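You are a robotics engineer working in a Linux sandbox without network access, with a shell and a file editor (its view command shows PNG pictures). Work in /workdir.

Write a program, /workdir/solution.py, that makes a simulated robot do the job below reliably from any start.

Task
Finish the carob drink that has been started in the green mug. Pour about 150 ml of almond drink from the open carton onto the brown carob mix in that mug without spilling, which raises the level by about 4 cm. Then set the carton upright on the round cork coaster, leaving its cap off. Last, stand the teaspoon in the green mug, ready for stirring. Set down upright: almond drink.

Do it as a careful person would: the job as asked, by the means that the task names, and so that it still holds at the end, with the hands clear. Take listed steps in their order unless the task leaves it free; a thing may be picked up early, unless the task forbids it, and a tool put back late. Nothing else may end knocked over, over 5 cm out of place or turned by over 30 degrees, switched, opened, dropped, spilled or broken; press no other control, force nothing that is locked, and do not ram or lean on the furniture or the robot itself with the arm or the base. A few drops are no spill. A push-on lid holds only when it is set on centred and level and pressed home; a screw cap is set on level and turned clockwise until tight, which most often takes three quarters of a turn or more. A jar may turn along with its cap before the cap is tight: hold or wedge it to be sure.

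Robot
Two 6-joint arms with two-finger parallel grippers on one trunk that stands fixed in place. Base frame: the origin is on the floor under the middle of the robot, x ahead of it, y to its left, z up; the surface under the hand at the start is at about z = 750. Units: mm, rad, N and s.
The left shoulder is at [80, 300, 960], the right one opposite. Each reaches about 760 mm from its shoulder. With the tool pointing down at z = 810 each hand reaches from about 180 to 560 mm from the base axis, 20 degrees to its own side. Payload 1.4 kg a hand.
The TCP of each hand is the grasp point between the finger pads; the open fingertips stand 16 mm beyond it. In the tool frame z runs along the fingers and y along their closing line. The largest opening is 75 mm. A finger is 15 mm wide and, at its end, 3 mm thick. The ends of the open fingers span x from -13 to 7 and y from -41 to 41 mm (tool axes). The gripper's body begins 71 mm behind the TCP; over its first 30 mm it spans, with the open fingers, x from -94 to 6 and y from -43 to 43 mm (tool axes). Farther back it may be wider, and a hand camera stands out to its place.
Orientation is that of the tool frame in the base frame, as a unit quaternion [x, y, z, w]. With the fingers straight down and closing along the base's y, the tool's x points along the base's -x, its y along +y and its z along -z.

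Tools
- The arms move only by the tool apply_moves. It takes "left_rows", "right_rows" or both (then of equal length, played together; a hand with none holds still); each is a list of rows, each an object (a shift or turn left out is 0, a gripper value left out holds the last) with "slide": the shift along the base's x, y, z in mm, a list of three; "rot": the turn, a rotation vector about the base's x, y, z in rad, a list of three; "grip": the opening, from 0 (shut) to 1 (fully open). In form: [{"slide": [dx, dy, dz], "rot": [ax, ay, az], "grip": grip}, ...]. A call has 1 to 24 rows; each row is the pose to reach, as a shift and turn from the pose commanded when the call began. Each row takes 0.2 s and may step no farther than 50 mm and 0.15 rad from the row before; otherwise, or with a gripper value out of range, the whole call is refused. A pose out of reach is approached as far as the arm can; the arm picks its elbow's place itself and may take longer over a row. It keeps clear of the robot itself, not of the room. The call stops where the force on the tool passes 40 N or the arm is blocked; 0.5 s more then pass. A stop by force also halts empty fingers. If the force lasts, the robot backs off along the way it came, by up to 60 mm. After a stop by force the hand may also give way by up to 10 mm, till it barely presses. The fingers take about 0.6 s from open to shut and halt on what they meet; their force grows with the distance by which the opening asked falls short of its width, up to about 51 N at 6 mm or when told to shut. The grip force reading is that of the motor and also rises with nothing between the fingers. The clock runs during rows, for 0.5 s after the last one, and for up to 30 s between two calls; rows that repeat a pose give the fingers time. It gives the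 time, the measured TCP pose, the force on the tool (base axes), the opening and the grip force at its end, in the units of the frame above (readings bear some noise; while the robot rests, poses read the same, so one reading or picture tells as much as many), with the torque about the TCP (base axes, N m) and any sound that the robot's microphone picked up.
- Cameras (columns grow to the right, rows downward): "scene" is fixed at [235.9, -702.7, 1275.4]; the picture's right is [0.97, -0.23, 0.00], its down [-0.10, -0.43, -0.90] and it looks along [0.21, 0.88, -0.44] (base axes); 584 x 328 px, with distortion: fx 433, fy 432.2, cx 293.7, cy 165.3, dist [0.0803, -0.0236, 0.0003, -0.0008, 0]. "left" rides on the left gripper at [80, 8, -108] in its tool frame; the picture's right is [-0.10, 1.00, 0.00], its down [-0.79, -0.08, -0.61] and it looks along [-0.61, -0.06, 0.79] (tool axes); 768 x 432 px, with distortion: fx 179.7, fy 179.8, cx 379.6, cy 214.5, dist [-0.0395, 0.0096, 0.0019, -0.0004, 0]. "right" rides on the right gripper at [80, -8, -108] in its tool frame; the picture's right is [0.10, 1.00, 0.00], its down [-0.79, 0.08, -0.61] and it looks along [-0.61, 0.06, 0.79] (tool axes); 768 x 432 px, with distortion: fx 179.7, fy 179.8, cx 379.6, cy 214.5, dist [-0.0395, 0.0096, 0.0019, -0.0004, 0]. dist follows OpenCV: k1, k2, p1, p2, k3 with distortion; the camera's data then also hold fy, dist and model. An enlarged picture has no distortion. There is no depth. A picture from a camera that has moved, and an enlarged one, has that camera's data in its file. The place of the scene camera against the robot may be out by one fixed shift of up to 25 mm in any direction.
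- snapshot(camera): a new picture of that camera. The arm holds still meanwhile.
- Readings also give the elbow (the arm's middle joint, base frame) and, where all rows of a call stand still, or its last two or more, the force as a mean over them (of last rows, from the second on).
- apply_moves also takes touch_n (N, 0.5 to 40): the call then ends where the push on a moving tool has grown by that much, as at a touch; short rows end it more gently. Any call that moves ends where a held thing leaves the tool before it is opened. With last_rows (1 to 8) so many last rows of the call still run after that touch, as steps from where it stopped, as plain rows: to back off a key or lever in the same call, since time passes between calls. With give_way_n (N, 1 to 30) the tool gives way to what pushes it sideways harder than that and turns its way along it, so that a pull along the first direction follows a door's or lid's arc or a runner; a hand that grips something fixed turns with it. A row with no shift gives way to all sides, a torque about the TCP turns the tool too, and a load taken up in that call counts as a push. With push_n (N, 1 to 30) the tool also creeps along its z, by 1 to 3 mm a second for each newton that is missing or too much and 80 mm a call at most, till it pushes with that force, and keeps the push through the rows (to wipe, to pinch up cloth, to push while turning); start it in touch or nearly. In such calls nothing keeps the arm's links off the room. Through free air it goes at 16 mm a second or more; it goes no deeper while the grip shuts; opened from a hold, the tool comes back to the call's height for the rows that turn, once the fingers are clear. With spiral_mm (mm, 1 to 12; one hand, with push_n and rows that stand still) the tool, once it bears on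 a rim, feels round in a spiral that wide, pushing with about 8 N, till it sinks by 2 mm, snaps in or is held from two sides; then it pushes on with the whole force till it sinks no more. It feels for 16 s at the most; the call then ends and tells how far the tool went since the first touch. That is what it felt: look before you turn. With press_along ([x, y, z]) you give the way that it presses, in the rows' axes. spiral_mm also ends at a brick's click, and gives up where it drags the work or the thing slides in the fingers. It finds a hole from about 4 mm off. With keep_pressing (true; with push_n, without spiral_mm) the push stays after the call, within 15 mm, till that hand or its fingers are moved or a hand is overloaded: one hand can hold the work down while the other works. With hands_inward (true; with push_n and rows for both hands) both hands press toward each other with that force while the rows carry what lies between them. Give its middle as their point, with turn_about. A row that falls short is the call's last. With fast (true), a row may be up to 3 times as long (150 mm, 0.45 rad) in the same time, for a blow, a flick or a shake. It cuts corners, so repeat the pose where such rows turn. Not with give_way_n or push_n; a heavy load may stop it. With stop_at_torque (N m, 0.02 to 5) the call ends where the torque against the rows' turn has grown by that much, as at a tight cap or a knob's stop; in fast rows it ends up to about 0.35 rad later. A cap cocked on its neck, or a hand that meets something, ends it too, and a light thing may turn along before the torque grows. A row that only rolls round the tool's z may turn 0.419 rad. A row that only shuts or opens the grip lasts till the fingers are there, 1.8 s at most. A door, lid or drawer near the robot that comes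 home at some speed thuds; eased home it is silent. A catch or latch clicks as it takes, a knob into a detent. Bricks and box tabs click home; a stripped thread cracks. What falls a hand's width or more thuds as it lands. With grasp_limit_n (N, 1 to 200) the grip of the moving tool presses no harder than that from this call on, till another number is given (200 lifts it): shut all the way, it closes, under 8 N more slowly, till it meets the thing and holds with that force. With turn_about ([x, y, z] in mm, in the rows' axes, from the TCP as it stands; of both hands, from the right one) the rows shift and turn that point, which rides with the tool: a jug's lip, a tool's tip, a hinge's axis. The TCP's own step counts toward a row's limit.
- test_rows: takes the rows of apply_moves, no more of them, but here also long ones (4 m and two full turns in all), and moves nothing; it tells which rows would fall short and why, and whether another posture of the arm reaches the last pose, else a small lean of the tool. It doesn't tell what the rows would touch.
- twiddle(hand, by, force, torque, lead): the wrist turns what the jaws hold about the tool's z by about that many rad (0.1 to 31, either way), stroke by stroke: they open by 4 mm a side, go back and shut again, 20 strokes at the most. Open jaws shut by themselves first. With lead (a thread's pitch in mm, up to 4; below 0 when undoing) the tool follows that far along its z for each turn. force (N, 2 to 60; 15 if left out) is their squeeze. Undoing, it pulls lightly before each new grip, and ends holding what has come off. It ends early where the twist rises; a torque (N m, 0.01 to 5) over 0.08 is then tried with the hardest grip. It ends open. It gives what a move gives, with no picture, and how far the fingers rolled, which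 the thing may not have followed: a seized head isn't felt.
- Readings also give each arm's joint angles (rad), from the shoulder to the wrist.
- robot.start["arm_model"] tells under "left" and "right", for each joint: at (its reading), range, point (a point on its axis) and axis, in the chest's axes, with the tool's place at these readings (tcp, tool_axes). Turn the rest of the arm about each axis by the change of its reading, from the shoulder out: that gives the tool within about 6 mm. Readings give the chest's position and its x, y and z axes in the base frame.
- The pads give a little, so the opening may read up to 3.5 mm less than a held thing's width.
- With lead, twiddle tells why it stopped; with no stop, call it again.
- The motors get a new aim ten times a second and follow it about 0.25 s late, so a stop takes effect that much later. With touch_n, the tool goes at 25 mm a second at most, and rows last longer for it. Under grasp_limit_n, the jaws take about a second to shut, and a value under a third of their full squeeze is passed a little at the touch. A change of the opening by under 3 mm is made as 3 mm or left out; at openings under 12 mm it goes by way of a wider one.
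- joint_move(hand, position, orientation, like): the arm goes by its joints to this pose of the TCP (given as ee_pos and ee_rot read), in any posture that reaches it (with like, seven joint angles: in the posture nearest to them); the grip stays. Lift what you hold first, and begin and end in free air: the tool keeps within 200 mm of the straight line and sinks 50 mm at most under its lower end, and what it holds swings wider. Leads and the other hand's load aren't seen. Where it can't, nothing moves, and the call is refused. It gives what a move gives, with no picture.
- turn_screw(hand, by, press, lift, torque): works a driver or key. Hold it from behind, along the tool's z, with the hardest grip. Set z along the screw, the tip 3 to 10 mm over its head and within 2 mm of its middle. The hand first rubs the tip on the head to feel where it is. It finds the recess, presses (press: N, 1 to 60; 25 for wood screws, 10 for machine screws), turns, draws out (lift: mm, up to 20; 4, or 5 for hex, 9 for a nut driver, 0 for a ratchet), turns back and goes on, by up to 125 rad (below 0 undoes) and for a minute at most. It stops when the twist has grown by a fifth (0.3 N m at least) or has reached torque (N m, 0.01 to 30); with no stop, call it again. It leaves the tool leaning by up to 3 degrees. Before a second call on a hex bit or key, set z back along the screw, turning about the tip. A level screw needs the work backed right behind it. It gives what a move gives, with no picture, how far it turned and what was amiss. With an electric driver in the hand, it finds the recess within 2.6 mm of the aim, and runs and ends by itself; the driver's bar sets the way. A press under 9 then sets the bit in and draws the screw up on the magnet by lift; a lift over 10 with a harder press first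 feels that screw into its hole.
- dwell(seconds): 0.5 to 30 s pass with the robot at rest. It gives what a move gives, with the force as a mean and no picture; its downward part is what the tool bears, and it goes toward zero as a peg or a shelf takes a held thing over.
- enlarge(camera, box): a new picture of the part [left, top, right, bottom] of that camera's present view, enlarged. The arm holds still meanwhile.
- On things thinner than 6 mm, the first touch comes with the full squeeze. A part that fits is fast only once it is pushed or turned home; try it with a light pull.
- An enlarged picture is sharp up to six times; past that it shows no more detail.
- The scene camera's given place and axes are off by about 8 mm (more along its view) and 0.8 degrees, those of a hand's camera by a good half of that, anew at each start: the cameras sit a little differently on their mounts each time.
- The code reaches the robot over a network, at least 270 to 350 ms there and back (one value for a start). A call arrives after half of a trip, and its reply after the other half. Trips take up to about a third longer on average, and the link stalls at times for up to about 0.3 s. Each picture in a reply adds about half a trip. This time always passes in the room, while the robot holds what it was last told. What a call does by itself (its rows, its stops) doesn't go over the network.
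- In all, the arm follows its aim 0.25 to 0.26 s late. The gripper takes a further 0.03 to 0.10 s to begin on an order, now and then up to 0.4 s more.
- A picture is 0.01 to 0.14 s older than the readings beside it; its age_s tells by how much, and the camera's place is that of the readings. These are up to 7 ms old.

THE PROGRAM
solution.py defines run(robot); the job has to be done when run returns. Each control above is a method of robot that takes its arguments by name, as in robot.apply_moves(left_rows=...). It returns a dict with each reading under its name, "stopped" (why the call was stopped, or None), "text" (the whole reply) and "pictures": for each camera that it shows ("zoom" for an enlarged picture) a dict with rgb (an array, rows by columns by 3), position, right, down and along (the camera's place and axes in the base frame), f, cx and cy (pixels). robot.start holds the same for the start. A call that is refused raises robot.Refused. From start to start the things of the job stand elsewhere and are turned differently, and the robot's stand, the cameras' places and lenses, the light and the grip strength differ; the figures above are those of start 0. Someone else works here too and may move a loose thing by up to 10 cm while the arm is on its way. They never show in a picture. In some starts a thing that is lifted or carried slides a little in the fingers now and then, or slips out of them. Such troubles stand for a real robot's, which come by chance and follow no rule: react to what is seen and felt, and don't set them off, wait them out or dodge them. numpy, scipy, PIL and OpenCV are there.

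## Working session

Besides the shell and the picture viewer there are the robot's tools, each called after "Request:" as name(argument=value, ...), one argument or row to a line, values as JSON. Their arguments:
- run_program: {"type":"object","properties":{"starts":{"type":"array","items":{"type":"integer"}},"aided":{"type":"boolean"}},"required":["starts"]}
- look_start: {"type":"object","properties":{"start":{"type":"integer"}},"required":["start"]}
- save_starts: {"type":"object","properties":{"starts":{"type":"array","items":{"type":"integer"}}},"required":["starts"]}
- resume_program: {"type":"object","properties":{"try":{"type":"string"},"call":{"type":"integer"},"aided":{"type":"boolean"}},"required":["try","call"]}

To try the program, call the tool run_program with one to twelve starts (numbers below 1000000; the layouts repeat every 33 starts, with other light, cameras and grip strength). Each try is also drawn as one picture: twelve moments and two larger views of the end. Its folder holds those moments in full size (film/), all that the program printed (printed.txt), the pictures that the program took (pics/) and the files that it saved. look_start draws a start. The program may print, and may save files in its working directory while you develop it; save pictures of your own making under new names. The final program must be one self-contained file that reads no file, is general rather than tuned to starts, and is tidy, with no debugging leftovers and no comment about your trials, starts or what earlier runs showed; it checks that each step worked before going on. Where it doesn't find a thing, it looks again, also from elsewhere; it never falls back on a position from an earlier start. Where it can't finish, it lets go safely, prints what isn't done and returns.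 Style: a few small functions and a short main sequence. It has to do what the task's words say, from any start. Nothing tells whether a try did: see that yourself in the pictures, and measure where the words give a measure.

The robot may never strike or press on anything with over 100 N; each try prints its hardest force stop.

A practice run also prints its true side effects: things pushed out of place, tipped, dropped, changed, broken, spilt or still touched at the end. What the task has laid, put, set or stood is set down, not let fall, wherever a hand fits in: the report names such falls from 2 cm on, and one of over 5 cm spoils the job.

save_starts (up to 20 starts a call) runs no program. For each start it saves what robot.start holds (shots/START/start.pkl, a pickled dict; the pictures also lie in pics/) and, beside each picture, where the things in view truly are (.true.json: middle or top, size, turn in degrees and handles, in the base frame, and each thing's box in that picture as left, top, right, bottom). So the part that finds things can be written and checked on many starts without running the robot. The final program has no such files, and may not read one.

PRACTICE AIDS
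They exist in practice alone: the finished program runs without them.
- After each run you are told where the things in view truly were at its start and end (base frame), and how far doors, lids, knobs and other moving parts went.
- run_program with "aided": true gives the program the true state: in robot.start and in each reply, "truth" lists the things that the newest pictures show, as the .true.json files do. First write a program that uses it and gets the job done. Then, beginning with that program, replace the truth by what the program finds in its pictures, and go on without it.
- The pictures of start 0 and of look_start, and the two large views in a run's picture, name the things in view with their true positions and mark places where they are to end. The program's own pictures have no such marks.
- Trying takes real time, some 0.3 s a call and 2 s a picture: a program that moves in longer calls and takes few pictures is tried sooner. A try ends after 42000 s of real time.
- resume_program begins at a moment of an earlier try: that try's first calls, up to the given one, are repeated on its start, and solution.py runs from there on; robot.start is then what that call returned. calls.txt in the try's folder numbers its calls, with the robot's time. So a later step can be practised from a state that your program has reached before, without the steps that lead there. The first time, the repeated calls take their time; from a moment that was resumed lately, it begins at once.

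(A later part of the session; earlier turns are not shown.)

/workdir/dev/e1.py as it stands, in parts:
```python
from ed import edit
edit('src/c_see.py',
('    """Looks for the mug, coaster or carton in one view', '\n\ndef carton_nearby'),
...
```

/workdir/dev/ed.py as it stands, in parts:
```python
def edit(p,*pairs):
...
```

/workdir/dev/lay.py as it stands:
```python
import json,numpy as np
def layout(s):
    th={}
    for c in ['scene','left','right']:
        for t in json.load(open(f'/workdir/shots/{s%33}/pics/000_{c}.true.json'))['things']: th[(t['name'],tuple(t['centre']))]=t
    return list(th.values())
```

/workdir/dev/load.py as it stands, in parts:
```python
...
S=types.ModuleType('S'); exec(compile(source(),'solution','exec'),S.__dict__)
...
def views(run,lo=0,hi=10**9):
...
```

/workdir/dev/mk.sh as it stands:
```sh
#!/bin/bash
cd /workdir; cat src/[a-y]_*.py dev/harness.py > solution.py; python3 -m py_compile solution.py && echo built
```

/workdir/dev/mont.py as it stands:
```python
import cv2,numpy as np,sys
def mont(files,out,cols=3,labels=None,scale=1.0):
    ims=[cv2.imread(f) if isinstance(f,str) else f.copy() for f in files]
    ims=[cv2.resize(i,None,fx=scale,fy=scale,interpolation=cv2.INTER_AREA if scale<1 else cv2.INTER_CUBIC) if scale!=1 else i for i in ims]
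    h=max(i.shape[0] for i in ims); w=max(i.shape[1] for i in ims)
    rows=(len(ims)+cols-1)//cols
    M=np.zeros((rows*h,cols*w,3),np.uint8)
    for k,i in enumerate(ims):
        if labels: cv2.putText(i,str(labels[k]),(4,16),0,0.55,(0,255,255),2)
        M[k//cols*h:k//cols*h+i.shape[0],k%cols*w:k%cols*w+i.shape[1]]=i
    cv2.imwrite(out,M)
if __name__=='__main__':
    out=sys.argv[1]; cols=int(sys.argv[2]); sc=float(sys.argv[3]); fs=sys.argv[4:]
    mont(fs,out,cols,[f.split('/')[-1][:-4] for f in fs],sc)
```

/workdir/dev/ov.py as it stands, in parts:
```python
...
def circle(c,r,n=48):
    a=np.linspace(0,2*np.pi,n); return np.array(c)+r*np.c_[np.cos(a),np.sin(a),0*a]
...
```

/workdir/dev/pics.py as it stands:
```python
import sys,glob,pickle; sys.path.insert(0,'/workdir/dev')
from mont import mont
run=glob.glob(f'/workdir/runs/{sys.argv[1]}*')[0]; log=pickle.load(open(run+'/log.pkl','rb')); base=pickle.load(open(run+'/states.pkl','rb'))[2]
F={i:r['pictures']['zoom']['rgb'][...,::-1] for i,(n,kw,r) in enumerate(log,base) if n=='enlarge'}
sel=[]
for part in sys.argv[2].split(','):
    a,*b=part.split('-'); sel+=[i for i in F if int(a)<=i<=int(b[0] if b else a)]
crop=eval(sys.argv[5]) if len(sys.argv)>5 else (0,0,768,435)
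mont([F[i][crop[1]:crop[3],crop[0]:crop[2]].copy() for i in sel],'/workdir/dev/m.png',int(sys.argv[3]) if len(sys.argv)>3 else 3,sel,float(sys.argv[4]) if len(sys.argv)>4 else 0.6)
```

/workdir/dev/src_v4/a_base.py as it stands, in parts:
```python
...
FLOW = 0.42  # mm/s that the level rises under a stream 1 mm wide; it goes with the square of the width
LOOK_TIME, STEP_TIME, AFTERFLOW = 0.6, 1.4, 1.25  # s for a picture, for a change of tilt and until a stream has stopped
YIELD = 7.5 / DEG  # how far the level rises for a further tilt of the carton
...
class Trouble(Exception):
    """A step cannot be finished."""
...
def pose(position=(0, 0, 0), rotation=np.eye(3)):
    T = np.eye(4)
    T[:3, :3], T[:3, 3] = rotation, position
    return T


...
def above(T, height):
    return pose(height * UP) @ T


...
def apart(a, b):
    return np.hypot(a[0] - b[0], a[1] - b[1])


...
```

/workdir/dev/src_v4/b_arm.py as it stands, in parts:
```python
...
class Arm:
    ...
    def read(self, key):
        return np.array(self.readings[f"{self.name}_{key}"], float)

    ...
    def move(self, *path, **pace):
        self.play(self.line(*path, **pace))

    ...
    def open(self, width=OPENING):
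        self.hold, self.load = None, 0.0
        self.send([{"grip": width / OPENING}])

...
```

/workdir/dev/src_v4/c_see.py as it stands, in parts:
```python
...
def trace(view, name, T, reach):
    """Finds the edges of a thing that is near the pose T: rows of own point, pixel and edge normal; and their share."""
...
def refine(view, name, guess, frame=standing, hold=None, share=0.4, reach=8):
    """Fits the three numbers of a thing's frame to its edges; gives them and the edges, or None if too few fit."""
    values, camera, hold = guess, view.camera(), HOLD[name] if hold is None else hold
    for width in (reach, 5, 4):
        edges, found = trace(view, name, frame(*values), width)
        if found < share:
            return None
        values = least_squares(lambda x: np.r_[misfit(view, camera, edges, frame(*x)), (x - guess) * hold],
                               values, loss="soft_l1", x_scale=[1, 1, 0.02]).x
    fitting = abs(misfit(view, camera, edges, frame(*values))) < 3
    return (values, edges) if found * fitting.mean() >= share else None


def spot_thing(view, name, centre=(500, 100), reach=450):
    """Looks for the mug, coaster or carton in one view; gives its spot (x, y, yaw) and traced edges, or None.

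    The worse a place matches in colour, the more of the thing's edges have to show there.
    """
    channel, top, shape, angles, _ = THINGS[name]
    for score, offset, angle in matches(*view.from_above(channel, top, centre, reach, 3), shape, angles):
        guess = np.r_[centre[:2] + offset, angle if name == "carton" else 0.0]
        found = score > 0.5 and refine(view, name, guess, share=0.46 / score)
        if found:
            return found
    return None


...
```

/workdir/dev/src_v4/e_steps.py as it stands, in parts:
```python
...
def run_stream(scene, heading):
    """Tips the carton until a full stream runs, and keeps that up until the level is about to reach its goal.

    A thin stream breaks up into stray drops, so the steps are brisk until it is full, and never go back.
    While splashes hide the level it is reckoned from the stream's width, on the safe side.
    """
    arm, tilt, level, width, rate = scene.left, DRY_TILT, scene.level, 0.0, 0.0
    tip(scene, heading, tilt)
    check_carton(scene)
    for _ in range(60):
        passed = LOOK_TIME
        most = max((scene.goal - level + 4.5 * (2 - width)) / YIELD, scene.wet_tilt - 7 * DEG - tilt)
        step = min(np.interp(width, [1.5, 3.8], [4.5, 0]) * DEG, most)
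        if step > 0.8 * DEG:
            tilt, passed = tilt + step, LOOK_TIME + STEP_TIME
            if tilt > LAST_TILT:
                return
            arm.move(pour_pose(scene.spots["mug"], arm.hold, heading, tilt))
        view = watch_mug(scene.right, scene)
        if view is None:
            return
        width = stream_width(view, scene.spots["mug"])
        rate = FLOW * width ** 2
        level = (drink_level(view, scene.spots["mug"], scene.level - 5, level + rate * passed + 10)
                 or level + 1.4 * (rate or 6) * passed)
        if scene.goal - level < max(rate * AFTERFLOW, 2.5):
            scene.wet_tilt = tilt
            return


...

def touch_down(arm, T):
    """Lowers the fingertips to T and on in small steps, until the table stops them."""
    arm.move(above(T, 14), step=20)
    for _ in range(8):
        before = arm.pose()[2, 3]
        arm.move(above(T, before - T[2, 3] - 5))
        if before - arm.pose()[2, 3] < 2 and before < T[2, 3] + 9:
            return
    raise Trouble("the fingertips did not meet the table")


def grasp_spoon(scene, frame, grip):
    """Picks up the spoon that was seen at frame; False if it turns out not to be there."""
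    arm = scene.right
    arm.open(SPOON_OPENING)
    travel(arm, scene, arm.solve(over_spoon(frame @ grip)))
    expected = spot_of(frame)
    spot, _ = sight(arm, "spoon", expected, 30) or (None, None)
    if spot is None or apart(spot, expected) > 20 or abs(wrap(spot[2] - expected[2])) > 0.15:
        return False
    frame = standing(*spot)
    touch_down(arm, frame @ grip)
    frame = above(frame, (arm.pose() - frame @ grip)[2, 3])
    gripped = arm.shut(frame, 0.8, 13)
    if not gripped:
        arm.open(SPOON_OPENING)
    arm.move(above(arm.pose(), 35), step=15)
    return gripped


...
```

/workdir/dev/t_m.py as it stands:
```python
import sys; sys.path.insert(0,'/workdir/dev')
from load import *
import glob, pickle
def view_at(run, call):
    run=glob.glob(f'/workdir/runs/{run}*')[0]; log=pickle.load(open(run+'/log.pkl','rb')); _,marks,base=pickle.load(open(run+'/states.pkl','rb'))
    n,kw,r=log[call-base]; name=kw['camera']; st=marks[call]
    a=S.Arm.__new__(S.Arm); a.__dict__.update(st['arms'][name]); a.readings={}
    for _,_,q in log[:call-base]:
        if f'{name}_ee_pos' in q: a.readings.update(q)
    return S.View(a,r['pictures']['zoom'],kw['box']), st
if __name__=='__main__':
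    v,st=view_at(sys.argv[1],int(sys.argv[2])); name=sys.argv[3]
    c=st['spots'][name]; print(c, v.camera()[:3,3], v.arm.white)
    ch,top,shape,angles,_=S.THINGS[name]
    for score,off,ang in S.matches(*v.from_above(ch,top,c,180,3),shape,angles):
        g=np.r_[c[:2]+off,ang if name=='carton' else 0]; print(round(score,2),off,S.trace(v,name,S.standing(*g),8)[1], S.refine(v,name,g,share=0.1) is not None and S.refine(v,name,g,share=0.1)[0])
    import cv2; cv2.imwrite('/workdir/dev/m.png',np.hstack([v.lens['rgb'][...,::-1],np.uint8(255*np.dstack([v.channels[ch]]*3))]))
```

View /workdir/dev/m.png

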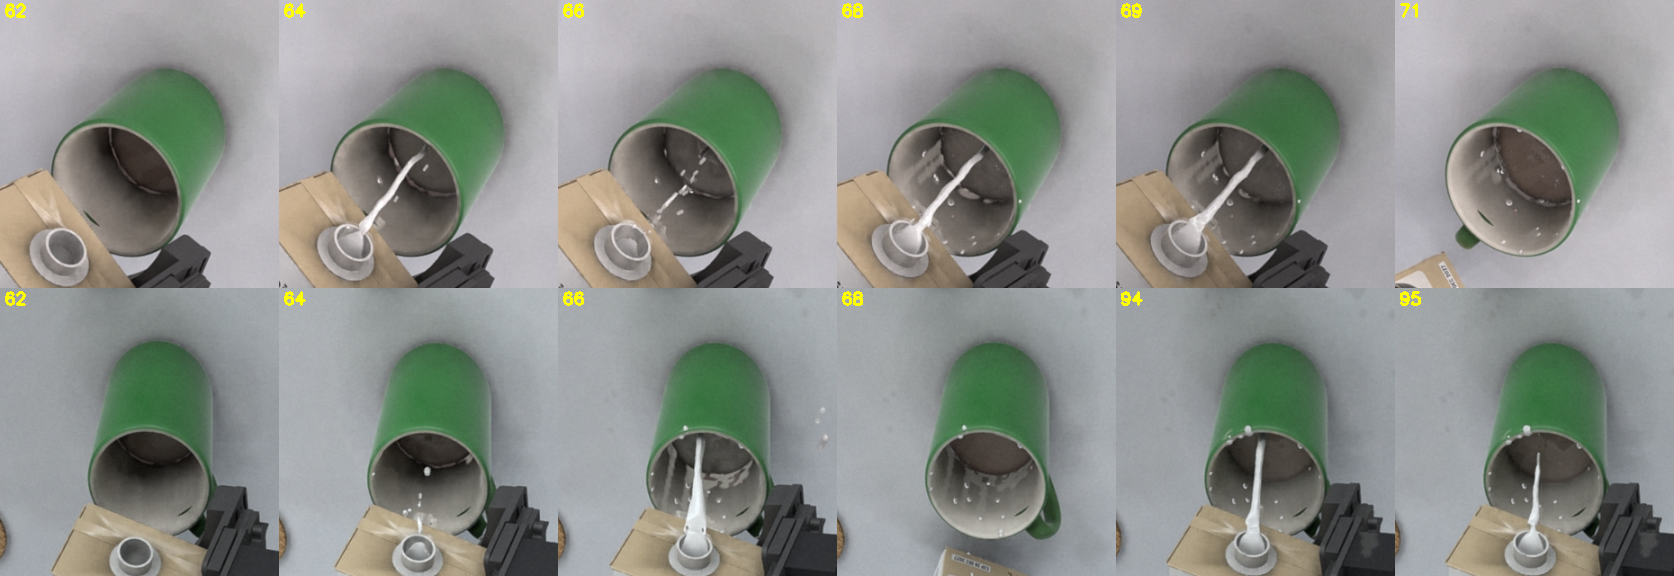

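```bash
cd /workdir/dev; cat > t_g.py <<'E'
import sys,pickle,glob,numpy as np
np.set_printoptions(precision=1,suppress=True)
run=glob.glob(f'/workdir/runs/{sys.argv[1]}*')[0]; log=pickle.load(open(run+'/log.pkl','rb')); base=pickle.load(open(run+'/states.pkl','rb'))[2]
for part in sys.argv[2].split(','):
    a,b=map(int,part.split('-'))
    for i in range(a,b+1):
        n,kw,r=log[i-base]
        if n=='apply_moves':
            h='right' if 'right_rows' in kw else 'left'
            print(i,h[0],len(kw[h+'_rows']),np.array(r[h+'_ee_pos']),'F',np.array(r[h+'_force']),'w',r[h+'_grip_width'],'gf',r[h+'_gripper_force'],(r['stopped'] or '')[:60],[l for l in r['text'].split('\n') if 'sound' in l or 'hear' in l or 'micro' in l])
E
python3 t_g.py 044_start175 129-135,150-159,173-181,195-204; echo; python3 t_g.py 044_start197 124-130,138-145; grep -c "right hand lost" ../runs/*/trace.txt | grep -v ":0"; grep -h "grasp_spoon [TF]" ../runs/*/trace.txt | awk '{print $3}' | sort | uniq -c
```

```text
129 r 7 [ 405.2 -182.5  786.2] F [ 0.  -0.6  1.7] w 46.1 gf 0.1  []
130 r 2 [ 406.6 -178.1  780.5] F [-3.1 -1.5  1.7] w 46.1 gf 0.1  []
131 r 2 [ 408.5 -178.1  775.7] F [-2.9 -0.6  1.5] w 46.1 gf 0.0  []
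132 r 2 [ 412.  -177.4  774.2] F [0.4 0.6 2.1] w 46.1 gf 0.0  []
133 r 1 [ 411.  -177.2  773.2] F [-1.9 -0.1  0.9] w 5.9 gf 50.9  []
134 r 4 [ 406.7 -178.4  799.2] F [ 0.3 -0.5 -3.2] w 5.9 gf 51.0  []
135 r 14 [ 435.6 -229.4  809.2] F [-5.3  1.  -0.4] w 5.9 gf 50.7  []
150 r 7 [ 438.8 -254.8  786. ] F [-0.5  0.8  1.5] w 45.9 gf 0.1  []
151 r 2 [ 436.7 -254.3  780.3] F [1.1 0.2 0.9] w 45.9 gf 0.1  []
152 r 2 [ 436.9 -254.7  776.6] F [-0.8  1.4  1.9] w 45.9 gf 0.1  []
153 r 2 [ 435.8 -254.4  771. ] F [0.7 0.  2.6] w 45.9 gf 0.0  []
154 r 2 [ 434.4 -254.6  765.7] F [-2.2 -0.7  1.8] w 45.9 gf 0.1  []
155 r 2 [ 435.2 -255.3  765. ] F [-2.7  0.   4.2] w 45.9 gf 0.1  []
156 r 1 [ 435.1 -255.2  765. ] F [-1.   0.4  4.5] w 7.4 gf 50.9  []
157 r 4 [ 430.9 -254.6  783.8] F [-0.9  0.2 -1.9] w 7.5 gf 51.1  []
158 r 4 [ 433.3 -254.5  887.7] F [ 0.3  0.3 -2.2] w 0.0 gf 35.9 stopped in row 4 (right hand): the held thing left the tool; []
159 l 2 [ 334.5  417.5 1166.6] F [ 1.3 -0.1  0.8] w 74.6 gf 0.1  []
173 r 7 [ 442.3 -319.3  783.2] F [-2.3  1.4  1.4] w 46.4 gf 0.0  []
174 r 2 [ 446.8 -319.7  779.8] F [-0.6  0.3  1.8] w 46.4 gf 0.0  []
175 r 2 [ 443.  -318.   775.2] F [0.1 0.4 1.3] w 46.4 gf 0.1  []
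176 r 2 [ 440.9 -317.6  768.1] F [-3.3  1.   1.4] w 46.4 gf 0.1  []
177 r 2 [ 441.5 -317.6  765.1] F [-3.3  0.1  2.7] w 46.4 gf 0.4  []
178 r 2 [ 442.4 -318.   764.8] F [-1.2 -0.3  3.9] w 46.6 gf 0.6  []
179 r 1 [ 441.9 -318.   764.8] F [-3.6  1.4  3.8] w 7.0 gf 51.4  []
180 r 4 [ 442.  -317.7  783.3] F [ 0.1 -0.8 -2.8] w 0.0 gf 38.4 stopped in row 4 (right hand): the held thing left the tool; []
181 l 2 [ 334.6  415.9 1169.1] F [-0.4  0.6 -0.2] w 74.6 gf 0.1  []
195 r 7 [ 434.5 -324.8  784.4] F [-5.6  2.7  3. ] w 46.1 gf 0.0  []
196 r 2 [ 433.4 -322.7  780.3] F [-1.  -1.1  1.9] w 46.1 gf 0.1  []
197 r 2 [ 430.  -321.6  774.3] F [-1.5  0.8  1. ] w 46.1 gf 0.1  []
198 r 2 [ 433.9 -322.7  771.4] F [-0.1 -1.2  1.8] w 46.1 gf 0.0  []
199 r 2 [ 432.1 -321.9  766.3] F [-3.6  1.1  3.6] w 46.1 gf 0.1  []
200 r 2 [ 432.1 -322.5  765.2] F [-1.9  1.2  4.4] w 46.1 gf 0.6  []
201 r 1 [ 431.2 -322.2  764.9] F [-3.5  0.7  4.7] w 7.0 gf 51.2  []
202 r 4 [ 426.3 -320.6  784.9] F [ 0.4  0.2 -2.3] w 7.0 gf 50.7  []
203 r 4 [ 430.3 -323.5  887.7] F [-0.1  0.7 -2.8] w 7.0 gf 51.2  []
204 l 18 [ 445.2  -35.1 1006.2] F [-0.8  0.1 -0.8] w 74.6 gf 0.0  []

124 r 7 [ 597.6 -241.6  790.5] F [-0.8 -0.2  1.6] w 46.0 gf 0.1  []
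125 r 2 [ 594.2 -242.9  780.8] F [3.1 0.6 0.4] w 46.0 gf 0.0  []
126 r 2 [ 596.1 -242.6  780. ] F [-4.6 -0.5  1.7] w 46.0 gf 0.1  []
127 r 1 [ 597.6 -242.   779.3] F [1.5 0.9 1.3] w 0.0 gf 42.7  []
128 r 1 [ 597.1 -242.   779.1] F [-2.6 -0.8  0.4] w 46.3 gf 0.1  []
129 r 4 [ 591.2 -243.7  797.9] F [-0.6  1.  -1.8] w 46.3 gf 0.1  []
130 r 4 [ 595.1 -242.8  902.7] F [-1.  -0.8 -1.1] w 46.3 gf 0.1  []
138 r 7 [ 606.4 -337.6  787.1] F [1.8 0.4 1. ] w 46.3 gf 0.0  []
139 r 2 [ 605.3 -337.7  780.7] F [-2.7 -1.2  2.4] w 46.3 gf 0.1  []
140 r 2 [ 604.4 -337.5  774.1] F [ 3.  -0.3 -0.2] w 46.3 gf 0.1  []
141 r 2 [ 604.8 -338.   770.2] F [-5.6 -1.   3. ] w 46.3 gf 0.1  []
142 r 2 [ 606.4 -338.4  769.9] F [3.2 1.1 2.8] w 46.3 gf 0.1  []
143 r 1 [ 609.  -339.1  771.5] F [3.7 0.8 3.2] w 5.7 gf 57.9  []
144 r 4 [ 605.5 -338.   793.7] F [ 5.   0.5 -1.6] w 1.8 gf 57.8  []
145 l 2 [ 333.6  416.2 1168.6] F [3.  0.8 4.5] w 74.9 gf 0.0  []
../runs/013_start4/trace.txt:2
../runs/027_start4/trace.txt:2
../runs/027_start59/trace.txt:2
../runs/027_start67/trace.txt:1
../runs/044_start175/trace.txt:5
../runs/044_start197/trace.txt:3
      9 False
     47 True
```

```bash
cd /workdir/dev; python3 pics.py 044_start197 "123,132,137,153,158" 5 0.42; cp m.png m1.png; python3 pics.py 044_start175 "149,167,172,189,194" 5 0.42; python3 -c "
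import cv2,numpy as np
cv2.imwrite('m.png',np.vstack([cv2.imread('m1.png'),cv2.imread('m.png')]))"
```

```text
(no output)
```

View /workdir/dev/m.png

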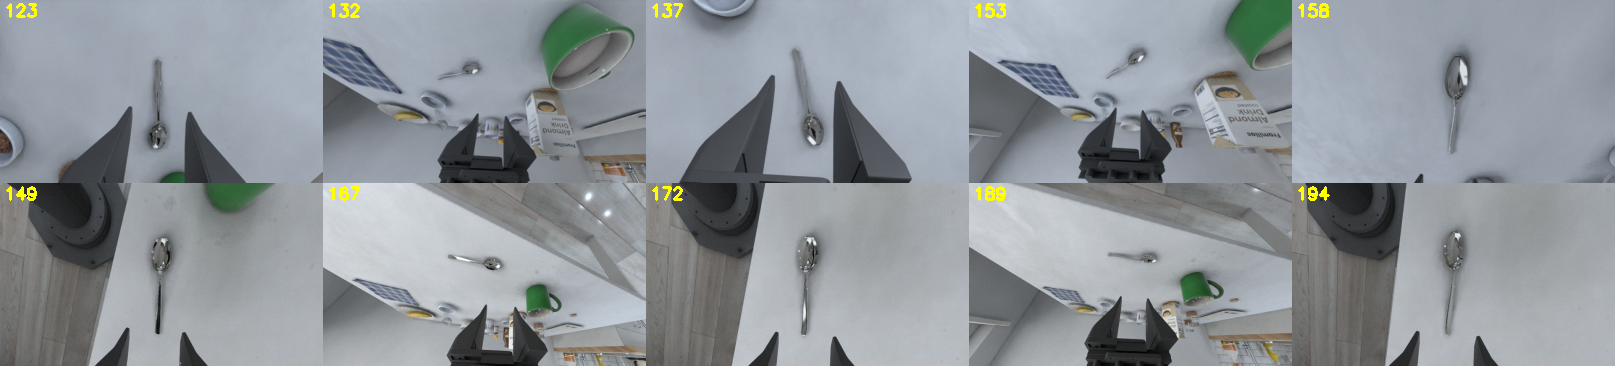

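```bash
cd /workdir/dev; grep -h "sight .* NONE" ../runs/044_*/trace.txt | cut -d' ' -f2-4 | sort | uniq -c; grep -H "sight .* NONE" ../runs/044_*/trace.txt | sed 's/..\/runs\///; s/\/trace.txt//' | tr '\n' ' '; for c in 117 205; do python3 t_m.py 044_start175 $c mug; cp m.png m$c.png; done; python3 -c "
import cv2,numpy as np
cv2.imwrite('m.png',cv2.resize(np.vstack([cv2.imread('m117.png'),cv2.imread('m205.png')]),None,fx=.7,fy=.7))"; grep -h touch_down ../runs/0[34]*/trace.txt | sed 's/.*off//' | tr '\n' ' '
```

```text
      2 sight left mug
      2 sight right mug
044_start175:[117] sight right mug NONE 044_start175:[119] sight right mug NONE 044_start175:[205] sight left mug NONE 044_start175:[207] sight left mug NONE [ 4.69810307e+02 -5.25169998e+01 -4.79569254e-05] [ 324.71762674 -138.04313619 1067.28736493] [-0.02878141  0.00107908  0.02730608]
0.85 [-6  6] 0.48148148148148145 [ 4.71744049e+02 -4.87242628e+01 -2.44669292e-07]
0.82 [-84  -6] 0.0 False
0.65 [-42 -72] 0.0 False
0.6 [-75  30] 0.0 False
0.56 [ -6 -30] 0.038461538461538464 False
[ 4.70688992e+02 -4.96426404e+01 -1.62863905e-06] [ 351.28954746   54.74445091 1064.03877521] [ 0.01898336 -0.01086855 -0.00857615]
0.79 [-78  39] 0.0 False
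0.76 [3 3] 0.7222222222222222 [ 4.71299605e+02 -4.73350568e+01 -1.19758648e-06]
0.7 [ 0 87] 0.17307692307692307 [4.77833482e+02 3.43207747e+01 8.00949362e-07]
0.65 [-3 39] 0.019230769230769232 False
0.57 [-75  75] 0.0 False
 [-0. -1. -3.]  [ 1. -0. -2.]  [-1.  0. -2.]  [ 0. -0. -2.]  [ 2.  1. -3.]  [ 2.  0. -7.]  [ 1. -0. -6.]  [ 0. -0. -6.]  [-2.  0. -5.]  [-0. -0. -6.]  [ 1.  0. -7.]  [ 3. -1. -6.]  [ 1.  1. -2.]  [-0.  0. -2.]  [ 2.  1. -2.]  [-0.  0. -4.]  [ 1.  0. -4.]  [-2.  1. -5.]  [-1. -1. -4.]  [ 2. -1.  6.]  [ 2.  0. -5.]  [5. 1. 3.]  [ 0. -1.  3.]  [-1. -1. -4.]  [-1.  1. -3.]  [-0. -1. -3.]  [1. 0. 7.]  [ 1. -1. -3.]  [-0.  0. -3.]  [ 4.  1. -3.]  [-0.  1. -3.]  [1. 1. 4.]  [1. 1. 3.]  [-0. -2. -5.]  [-0.  1. -5.]  [ 1.  1. -5.]  [ 1.  0. -4.] 
```

View /workdir/dev/m.png

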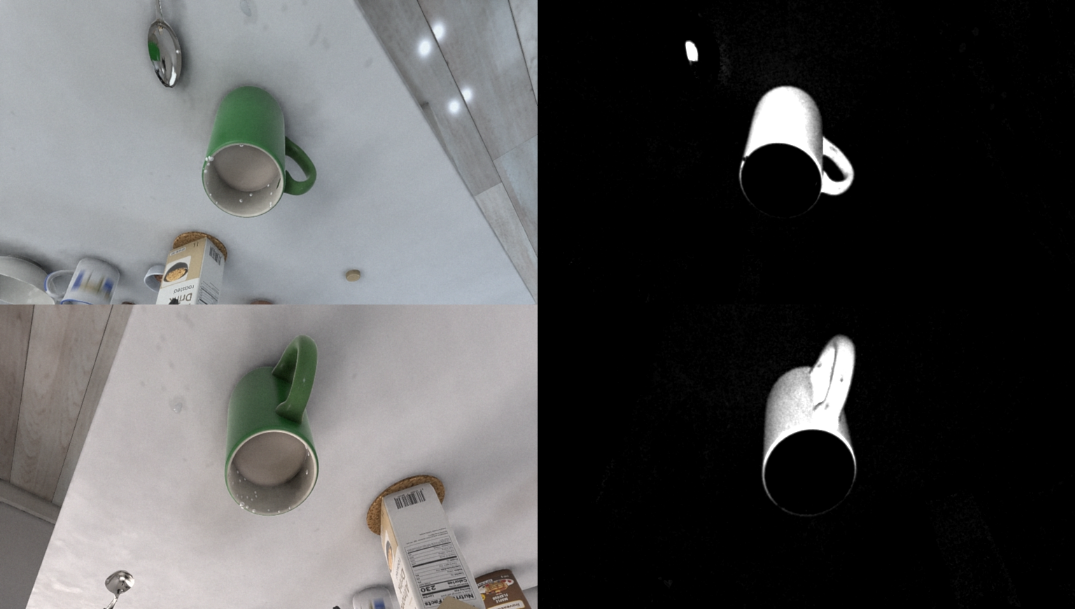

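```bash
cd /workdir/dev; python3 - <<'E'
import glob,re
for f in sorted(glob.glob('../runs/0[234]*/trace.txt')):
    w=None; last=None; prev=None
    for l in open(f):
        p=l.split()
        if p[1]=='stream_width': w=float(p[2])
        elif p[1]=='drink_level':
            v=None if p[2]=='None' else float(p[2])
            if w is not None: prev=last; last=(w,v); w=None
            else:
                if last and last[1] and v: print(f.split('/')[2],'prev',prev,'last',last,'rate %.1f'%(0.42*last[0]**2),'after %.1f'%(v-last[1]),'final',v)
                last=None
E
```

```text
027_start4 prev (4.0, 51.4) last (3.25, 58.4) rate 4.4 after 4.3 final 62.7
027_start59 prev (2.5, 51.9) last (4.0, 61.4) rate 6.7 after 7.5 final 68.9
027_start67 prev (3.0, 51.6) last (4.5, 62.3) rate 8.5 after 4.2 final 66.5
031_start50 prev (0.0, 56.9) last (3.0, 62.2) rate 3.8 after 4.1 final 66.3
031_start57 prev (3.0, 57.0) last (4.0, 60.7) rate 6.7 after 3.8 final 64.5
031_start62 prev (3.25, 57.2) last (3.25, 59.7) rate 4.4 after 1.6 final 61.3
031_start67 prev (3.25, 53.5) last (3.5, 56.6) rate 5.1 after 2.3 final 58.9Traceback (most recent call last):
  File "<stdin>", line 6, in <module>
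IndexError: list index out of range
```

```bash
cd /workdir/dev; cat > after.py <<'E'
import glob,sys
for f in sorted(glob.glob(f'../runs/{sys.argv[1]}*/trace.txt')):
    w=None; last=None; prev=None
    for l in open(f):
        p=l.split()+['']*3
        if p[1]=='stream_width': w=float(p[2])
        elif p[1]=='drink_level':
            v=None if p[2]=='None' else float(p[2])
            if w is not None: prev=last; last=(w,v); w=None
            else:
                if last and last[1] and v: print(f.split('/')[2],'prev',prev,'last',last,'rate %.1f'%(0.42*last[0]**2),'after %.1f'%(v-last[1]),'final',v)
                last=None
E
python3 after.py 04
```

```text
042_start107 prev (3.5, 56.9) last (3.25, 58.7) rate 4.4 after 2.1 final 60.8
044_start140 prev (2.5, 60.3) last (2.625, 62.0) rate 2.9 after -0.3 final 61.7
044_start154 prev (0.0, 55.4) last (4.0, 62.7) rate 6.7 after 3.0 final 65.7
044_start175 prev (3.0, 49.8) last (3.5, 58.3) rate 5.1 after 1.8 final 60.1
044_start197 prev (2.5, 50.3) last (3.75, 59.7) rate 5.9 after 3.8 final 63.5
044_start213 prev (3.25, 57.7) last (3.0, 59.4) rate 3.8 after 1.3 final 60.7
044_start228 prev (2.75, 54.7) last (3.5, 62.7) rate 5.1 after 2.1 final 64.8
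```

```bash
cd /workdir/dev; python3 - <<'E'
from ed import edit
edit('src/a_base.py','0.6, 1.4, 1.25  #','0.6, 1.4, 1.0  #',
'LOOK_TIME,','FULL_FLOW = 6.5  # mm/s under a full stream\nLOOK_TIME,')
edit('src/e_steps.py',
"While splashes hide the level it is reckoned from the stream's width, on the safe side.","While splashes hide the level it is taken to rise as under a full stream.",
"or level + 1.4 * (rate or 6) * passed)","or level + FULL_FLOW * passed)",
"rate = FLOW * width ** 2","rate = min(FLOW * width ** 2, 1.2 * FULL_FLOW)",
('def touch_down(','def grasp_spoon('),
'''def touch_down(arm, T):
    """Lowers the fingertips to T and on in small steps, until two in a row stall; friction alone can stall one."""
    arm.move(above(T, 14), step=20)
    heights = [np.inf, arm.pose()[2, 3]]
    for _ in range(10):
        arm.move(above(T, heights[-1] - T[2, 3] - 5))
        heights.append(arm.pose()[2, 3])
        if heights[-3] - heights[-1] < 2.5:
            return
    raise Trouble("the fingertips did not meet the table")


''')
edit('src/c_see.py',
'''        if found < share:
            return None
        values =''','''        if found < 0.7 * share:
            return None
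        values =''',
'''    The worse a place matches in colour, the more of the thing's edges have to show there.
''','''    Other things share the colours of carton and coaster: the worse a place matches, the more edges have to show there.
''',
'share=0.46 / score)','share=0.42 if name == "mug" else 0.46 / score)')
E
sh mk.sh; sed -n '1,200p' t_m2.py | head -0; cat > t_m3.py <<'E'
import sys; sys.path.insert(0,'/workdir/dev')
from load import *
from multiprocessing import Pool
import glob,os,types
O=types.ModuleType('O'); exec(compile(''.join(open(f).read() for f in sorted(glob.glob('/workdir/dev/src_v4/[a-y]_*.py'))),'o','exec'),O.__dict__)
def f(run):
    out=[]
    try: V,P=views(run)
    except Exception: return out
    last=P[max(P)].arms
    for i,v in V.items():
        if not v.arm.error.any(): v.arm.error=last[v.arm.name].error
        if v.p.arms['left'].hold is not None and i%4: continue
        for name in S.THINGS:
            t=v.p.true.get(name)
            if t is None or (name=='carton' and v.p.arms['left'].hold is not None): continue
            r=[M.spot_thing(v,name,t,200) for M in (O,S)]
            out.append((run,i,name,*[None if x is None else S.apart(x[0],t) for x in r]))
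    return out
if __name__=='__main__':
    with Pool(2) as p: R=[r for o in p.map(f,['027_start4','027_start59','027_start67','031_start50','031_start57','031_start62','031_start67','043_start129'],1) for r in o]
    for n in S.THINGS:
        for k in (3,4): print(n,'old new'.split()[k-3],'good',sum(r[2]==n and r[k] is not None and r[k]<12 for r in R),'bad',[(r[0][4:],r[1],round(r[k])) for r in R if r[2]==n and r[k] is not None and r[k]>=12])
E
time timeout 570 python3 t_m3.py
```

```text
built
mug old good 202 bad [('start59', 134, 20)]
mug new good 219 bad [('start59', 134, 20), ('start67', 208, 42)]
coaster old good 77 bad []
coaster new good 77 bad []
carton old good 87 bad [('start129', 183, 13), ('start129', 186, 13), ('start129', 189, 13), ('start129', 191, 13), ('start129', 195, 14), ('start129', 196, 15), ('start129', 198, 12), ('start129', 200, 13)]
carton new good 87 bad [('start129', 183, 13), ('start129', 186, 13), ('start129', 189, 13), ('start129', 191, 13), ('start129', 195, 14), ('start129', 196, 15), ('start129', 198, 12), ('start129', 200, 13)]
real	0m52.490s
user	1m33.073s
sys	0m4.624s
```

```bash
cd /workdir/dev; for r in 027_start67 031_start67; do python3 - $r <<'E'
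import sys; sys.path.insert(0,'.')
from load import *
import cv2
V,P=views(sys.argv[1],208,208)
if 208 in V:
    v=V[208]; t=v.p.true['mug']; f=S.spot_thing(v,'mug',t,200); print(sys.argv[1],f and (f[0]-t).round(),f and len(f[1]))
    if f and S.apart(f[0],t)>12:
        im=v.lens['rgb'][...,::-1].copy()
        for p in f[1][:,3:5]: cv2.circle(im,(int(p[0]),int(p[1])),2,(0,0,255),-1)
        cv2.imwrite('m.png',im); print([S.refine(v,'mug',f[0],share=s) is not None for s in (.42,.46,.5,.55,.6)])
E
done
```

```text
027_start67 [ 31. -28.  -0.] 26
[True, False, False, False, False]
```

View /workdir/dev/m.png

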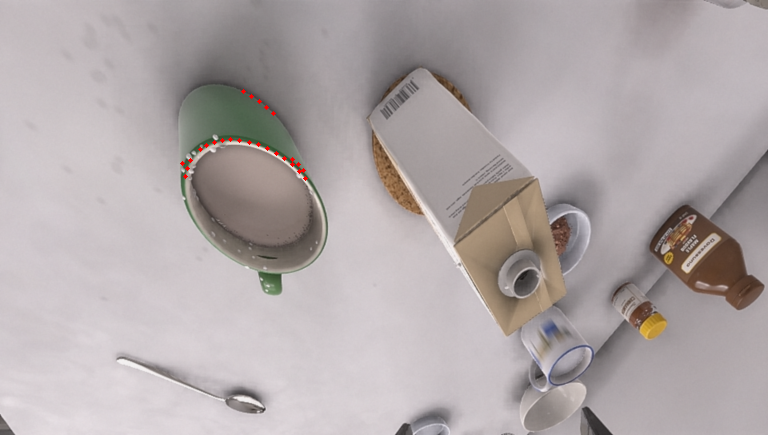

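```bash
cd /workdir/dev; sed -i 's/share=0.42 if name == "mug"/share=0.5 if name == "mug"/' ../src/c_see.py; sh mk.sh; timeout 500 python3 t_m3.py | grep mug; rm -rf src_v5; cp -r ../src src_v5
```

```text
built
mug old good 202 bad [('start59', 134, 20)]
mug new good 217 bad [('start59', 134, 20)]
```

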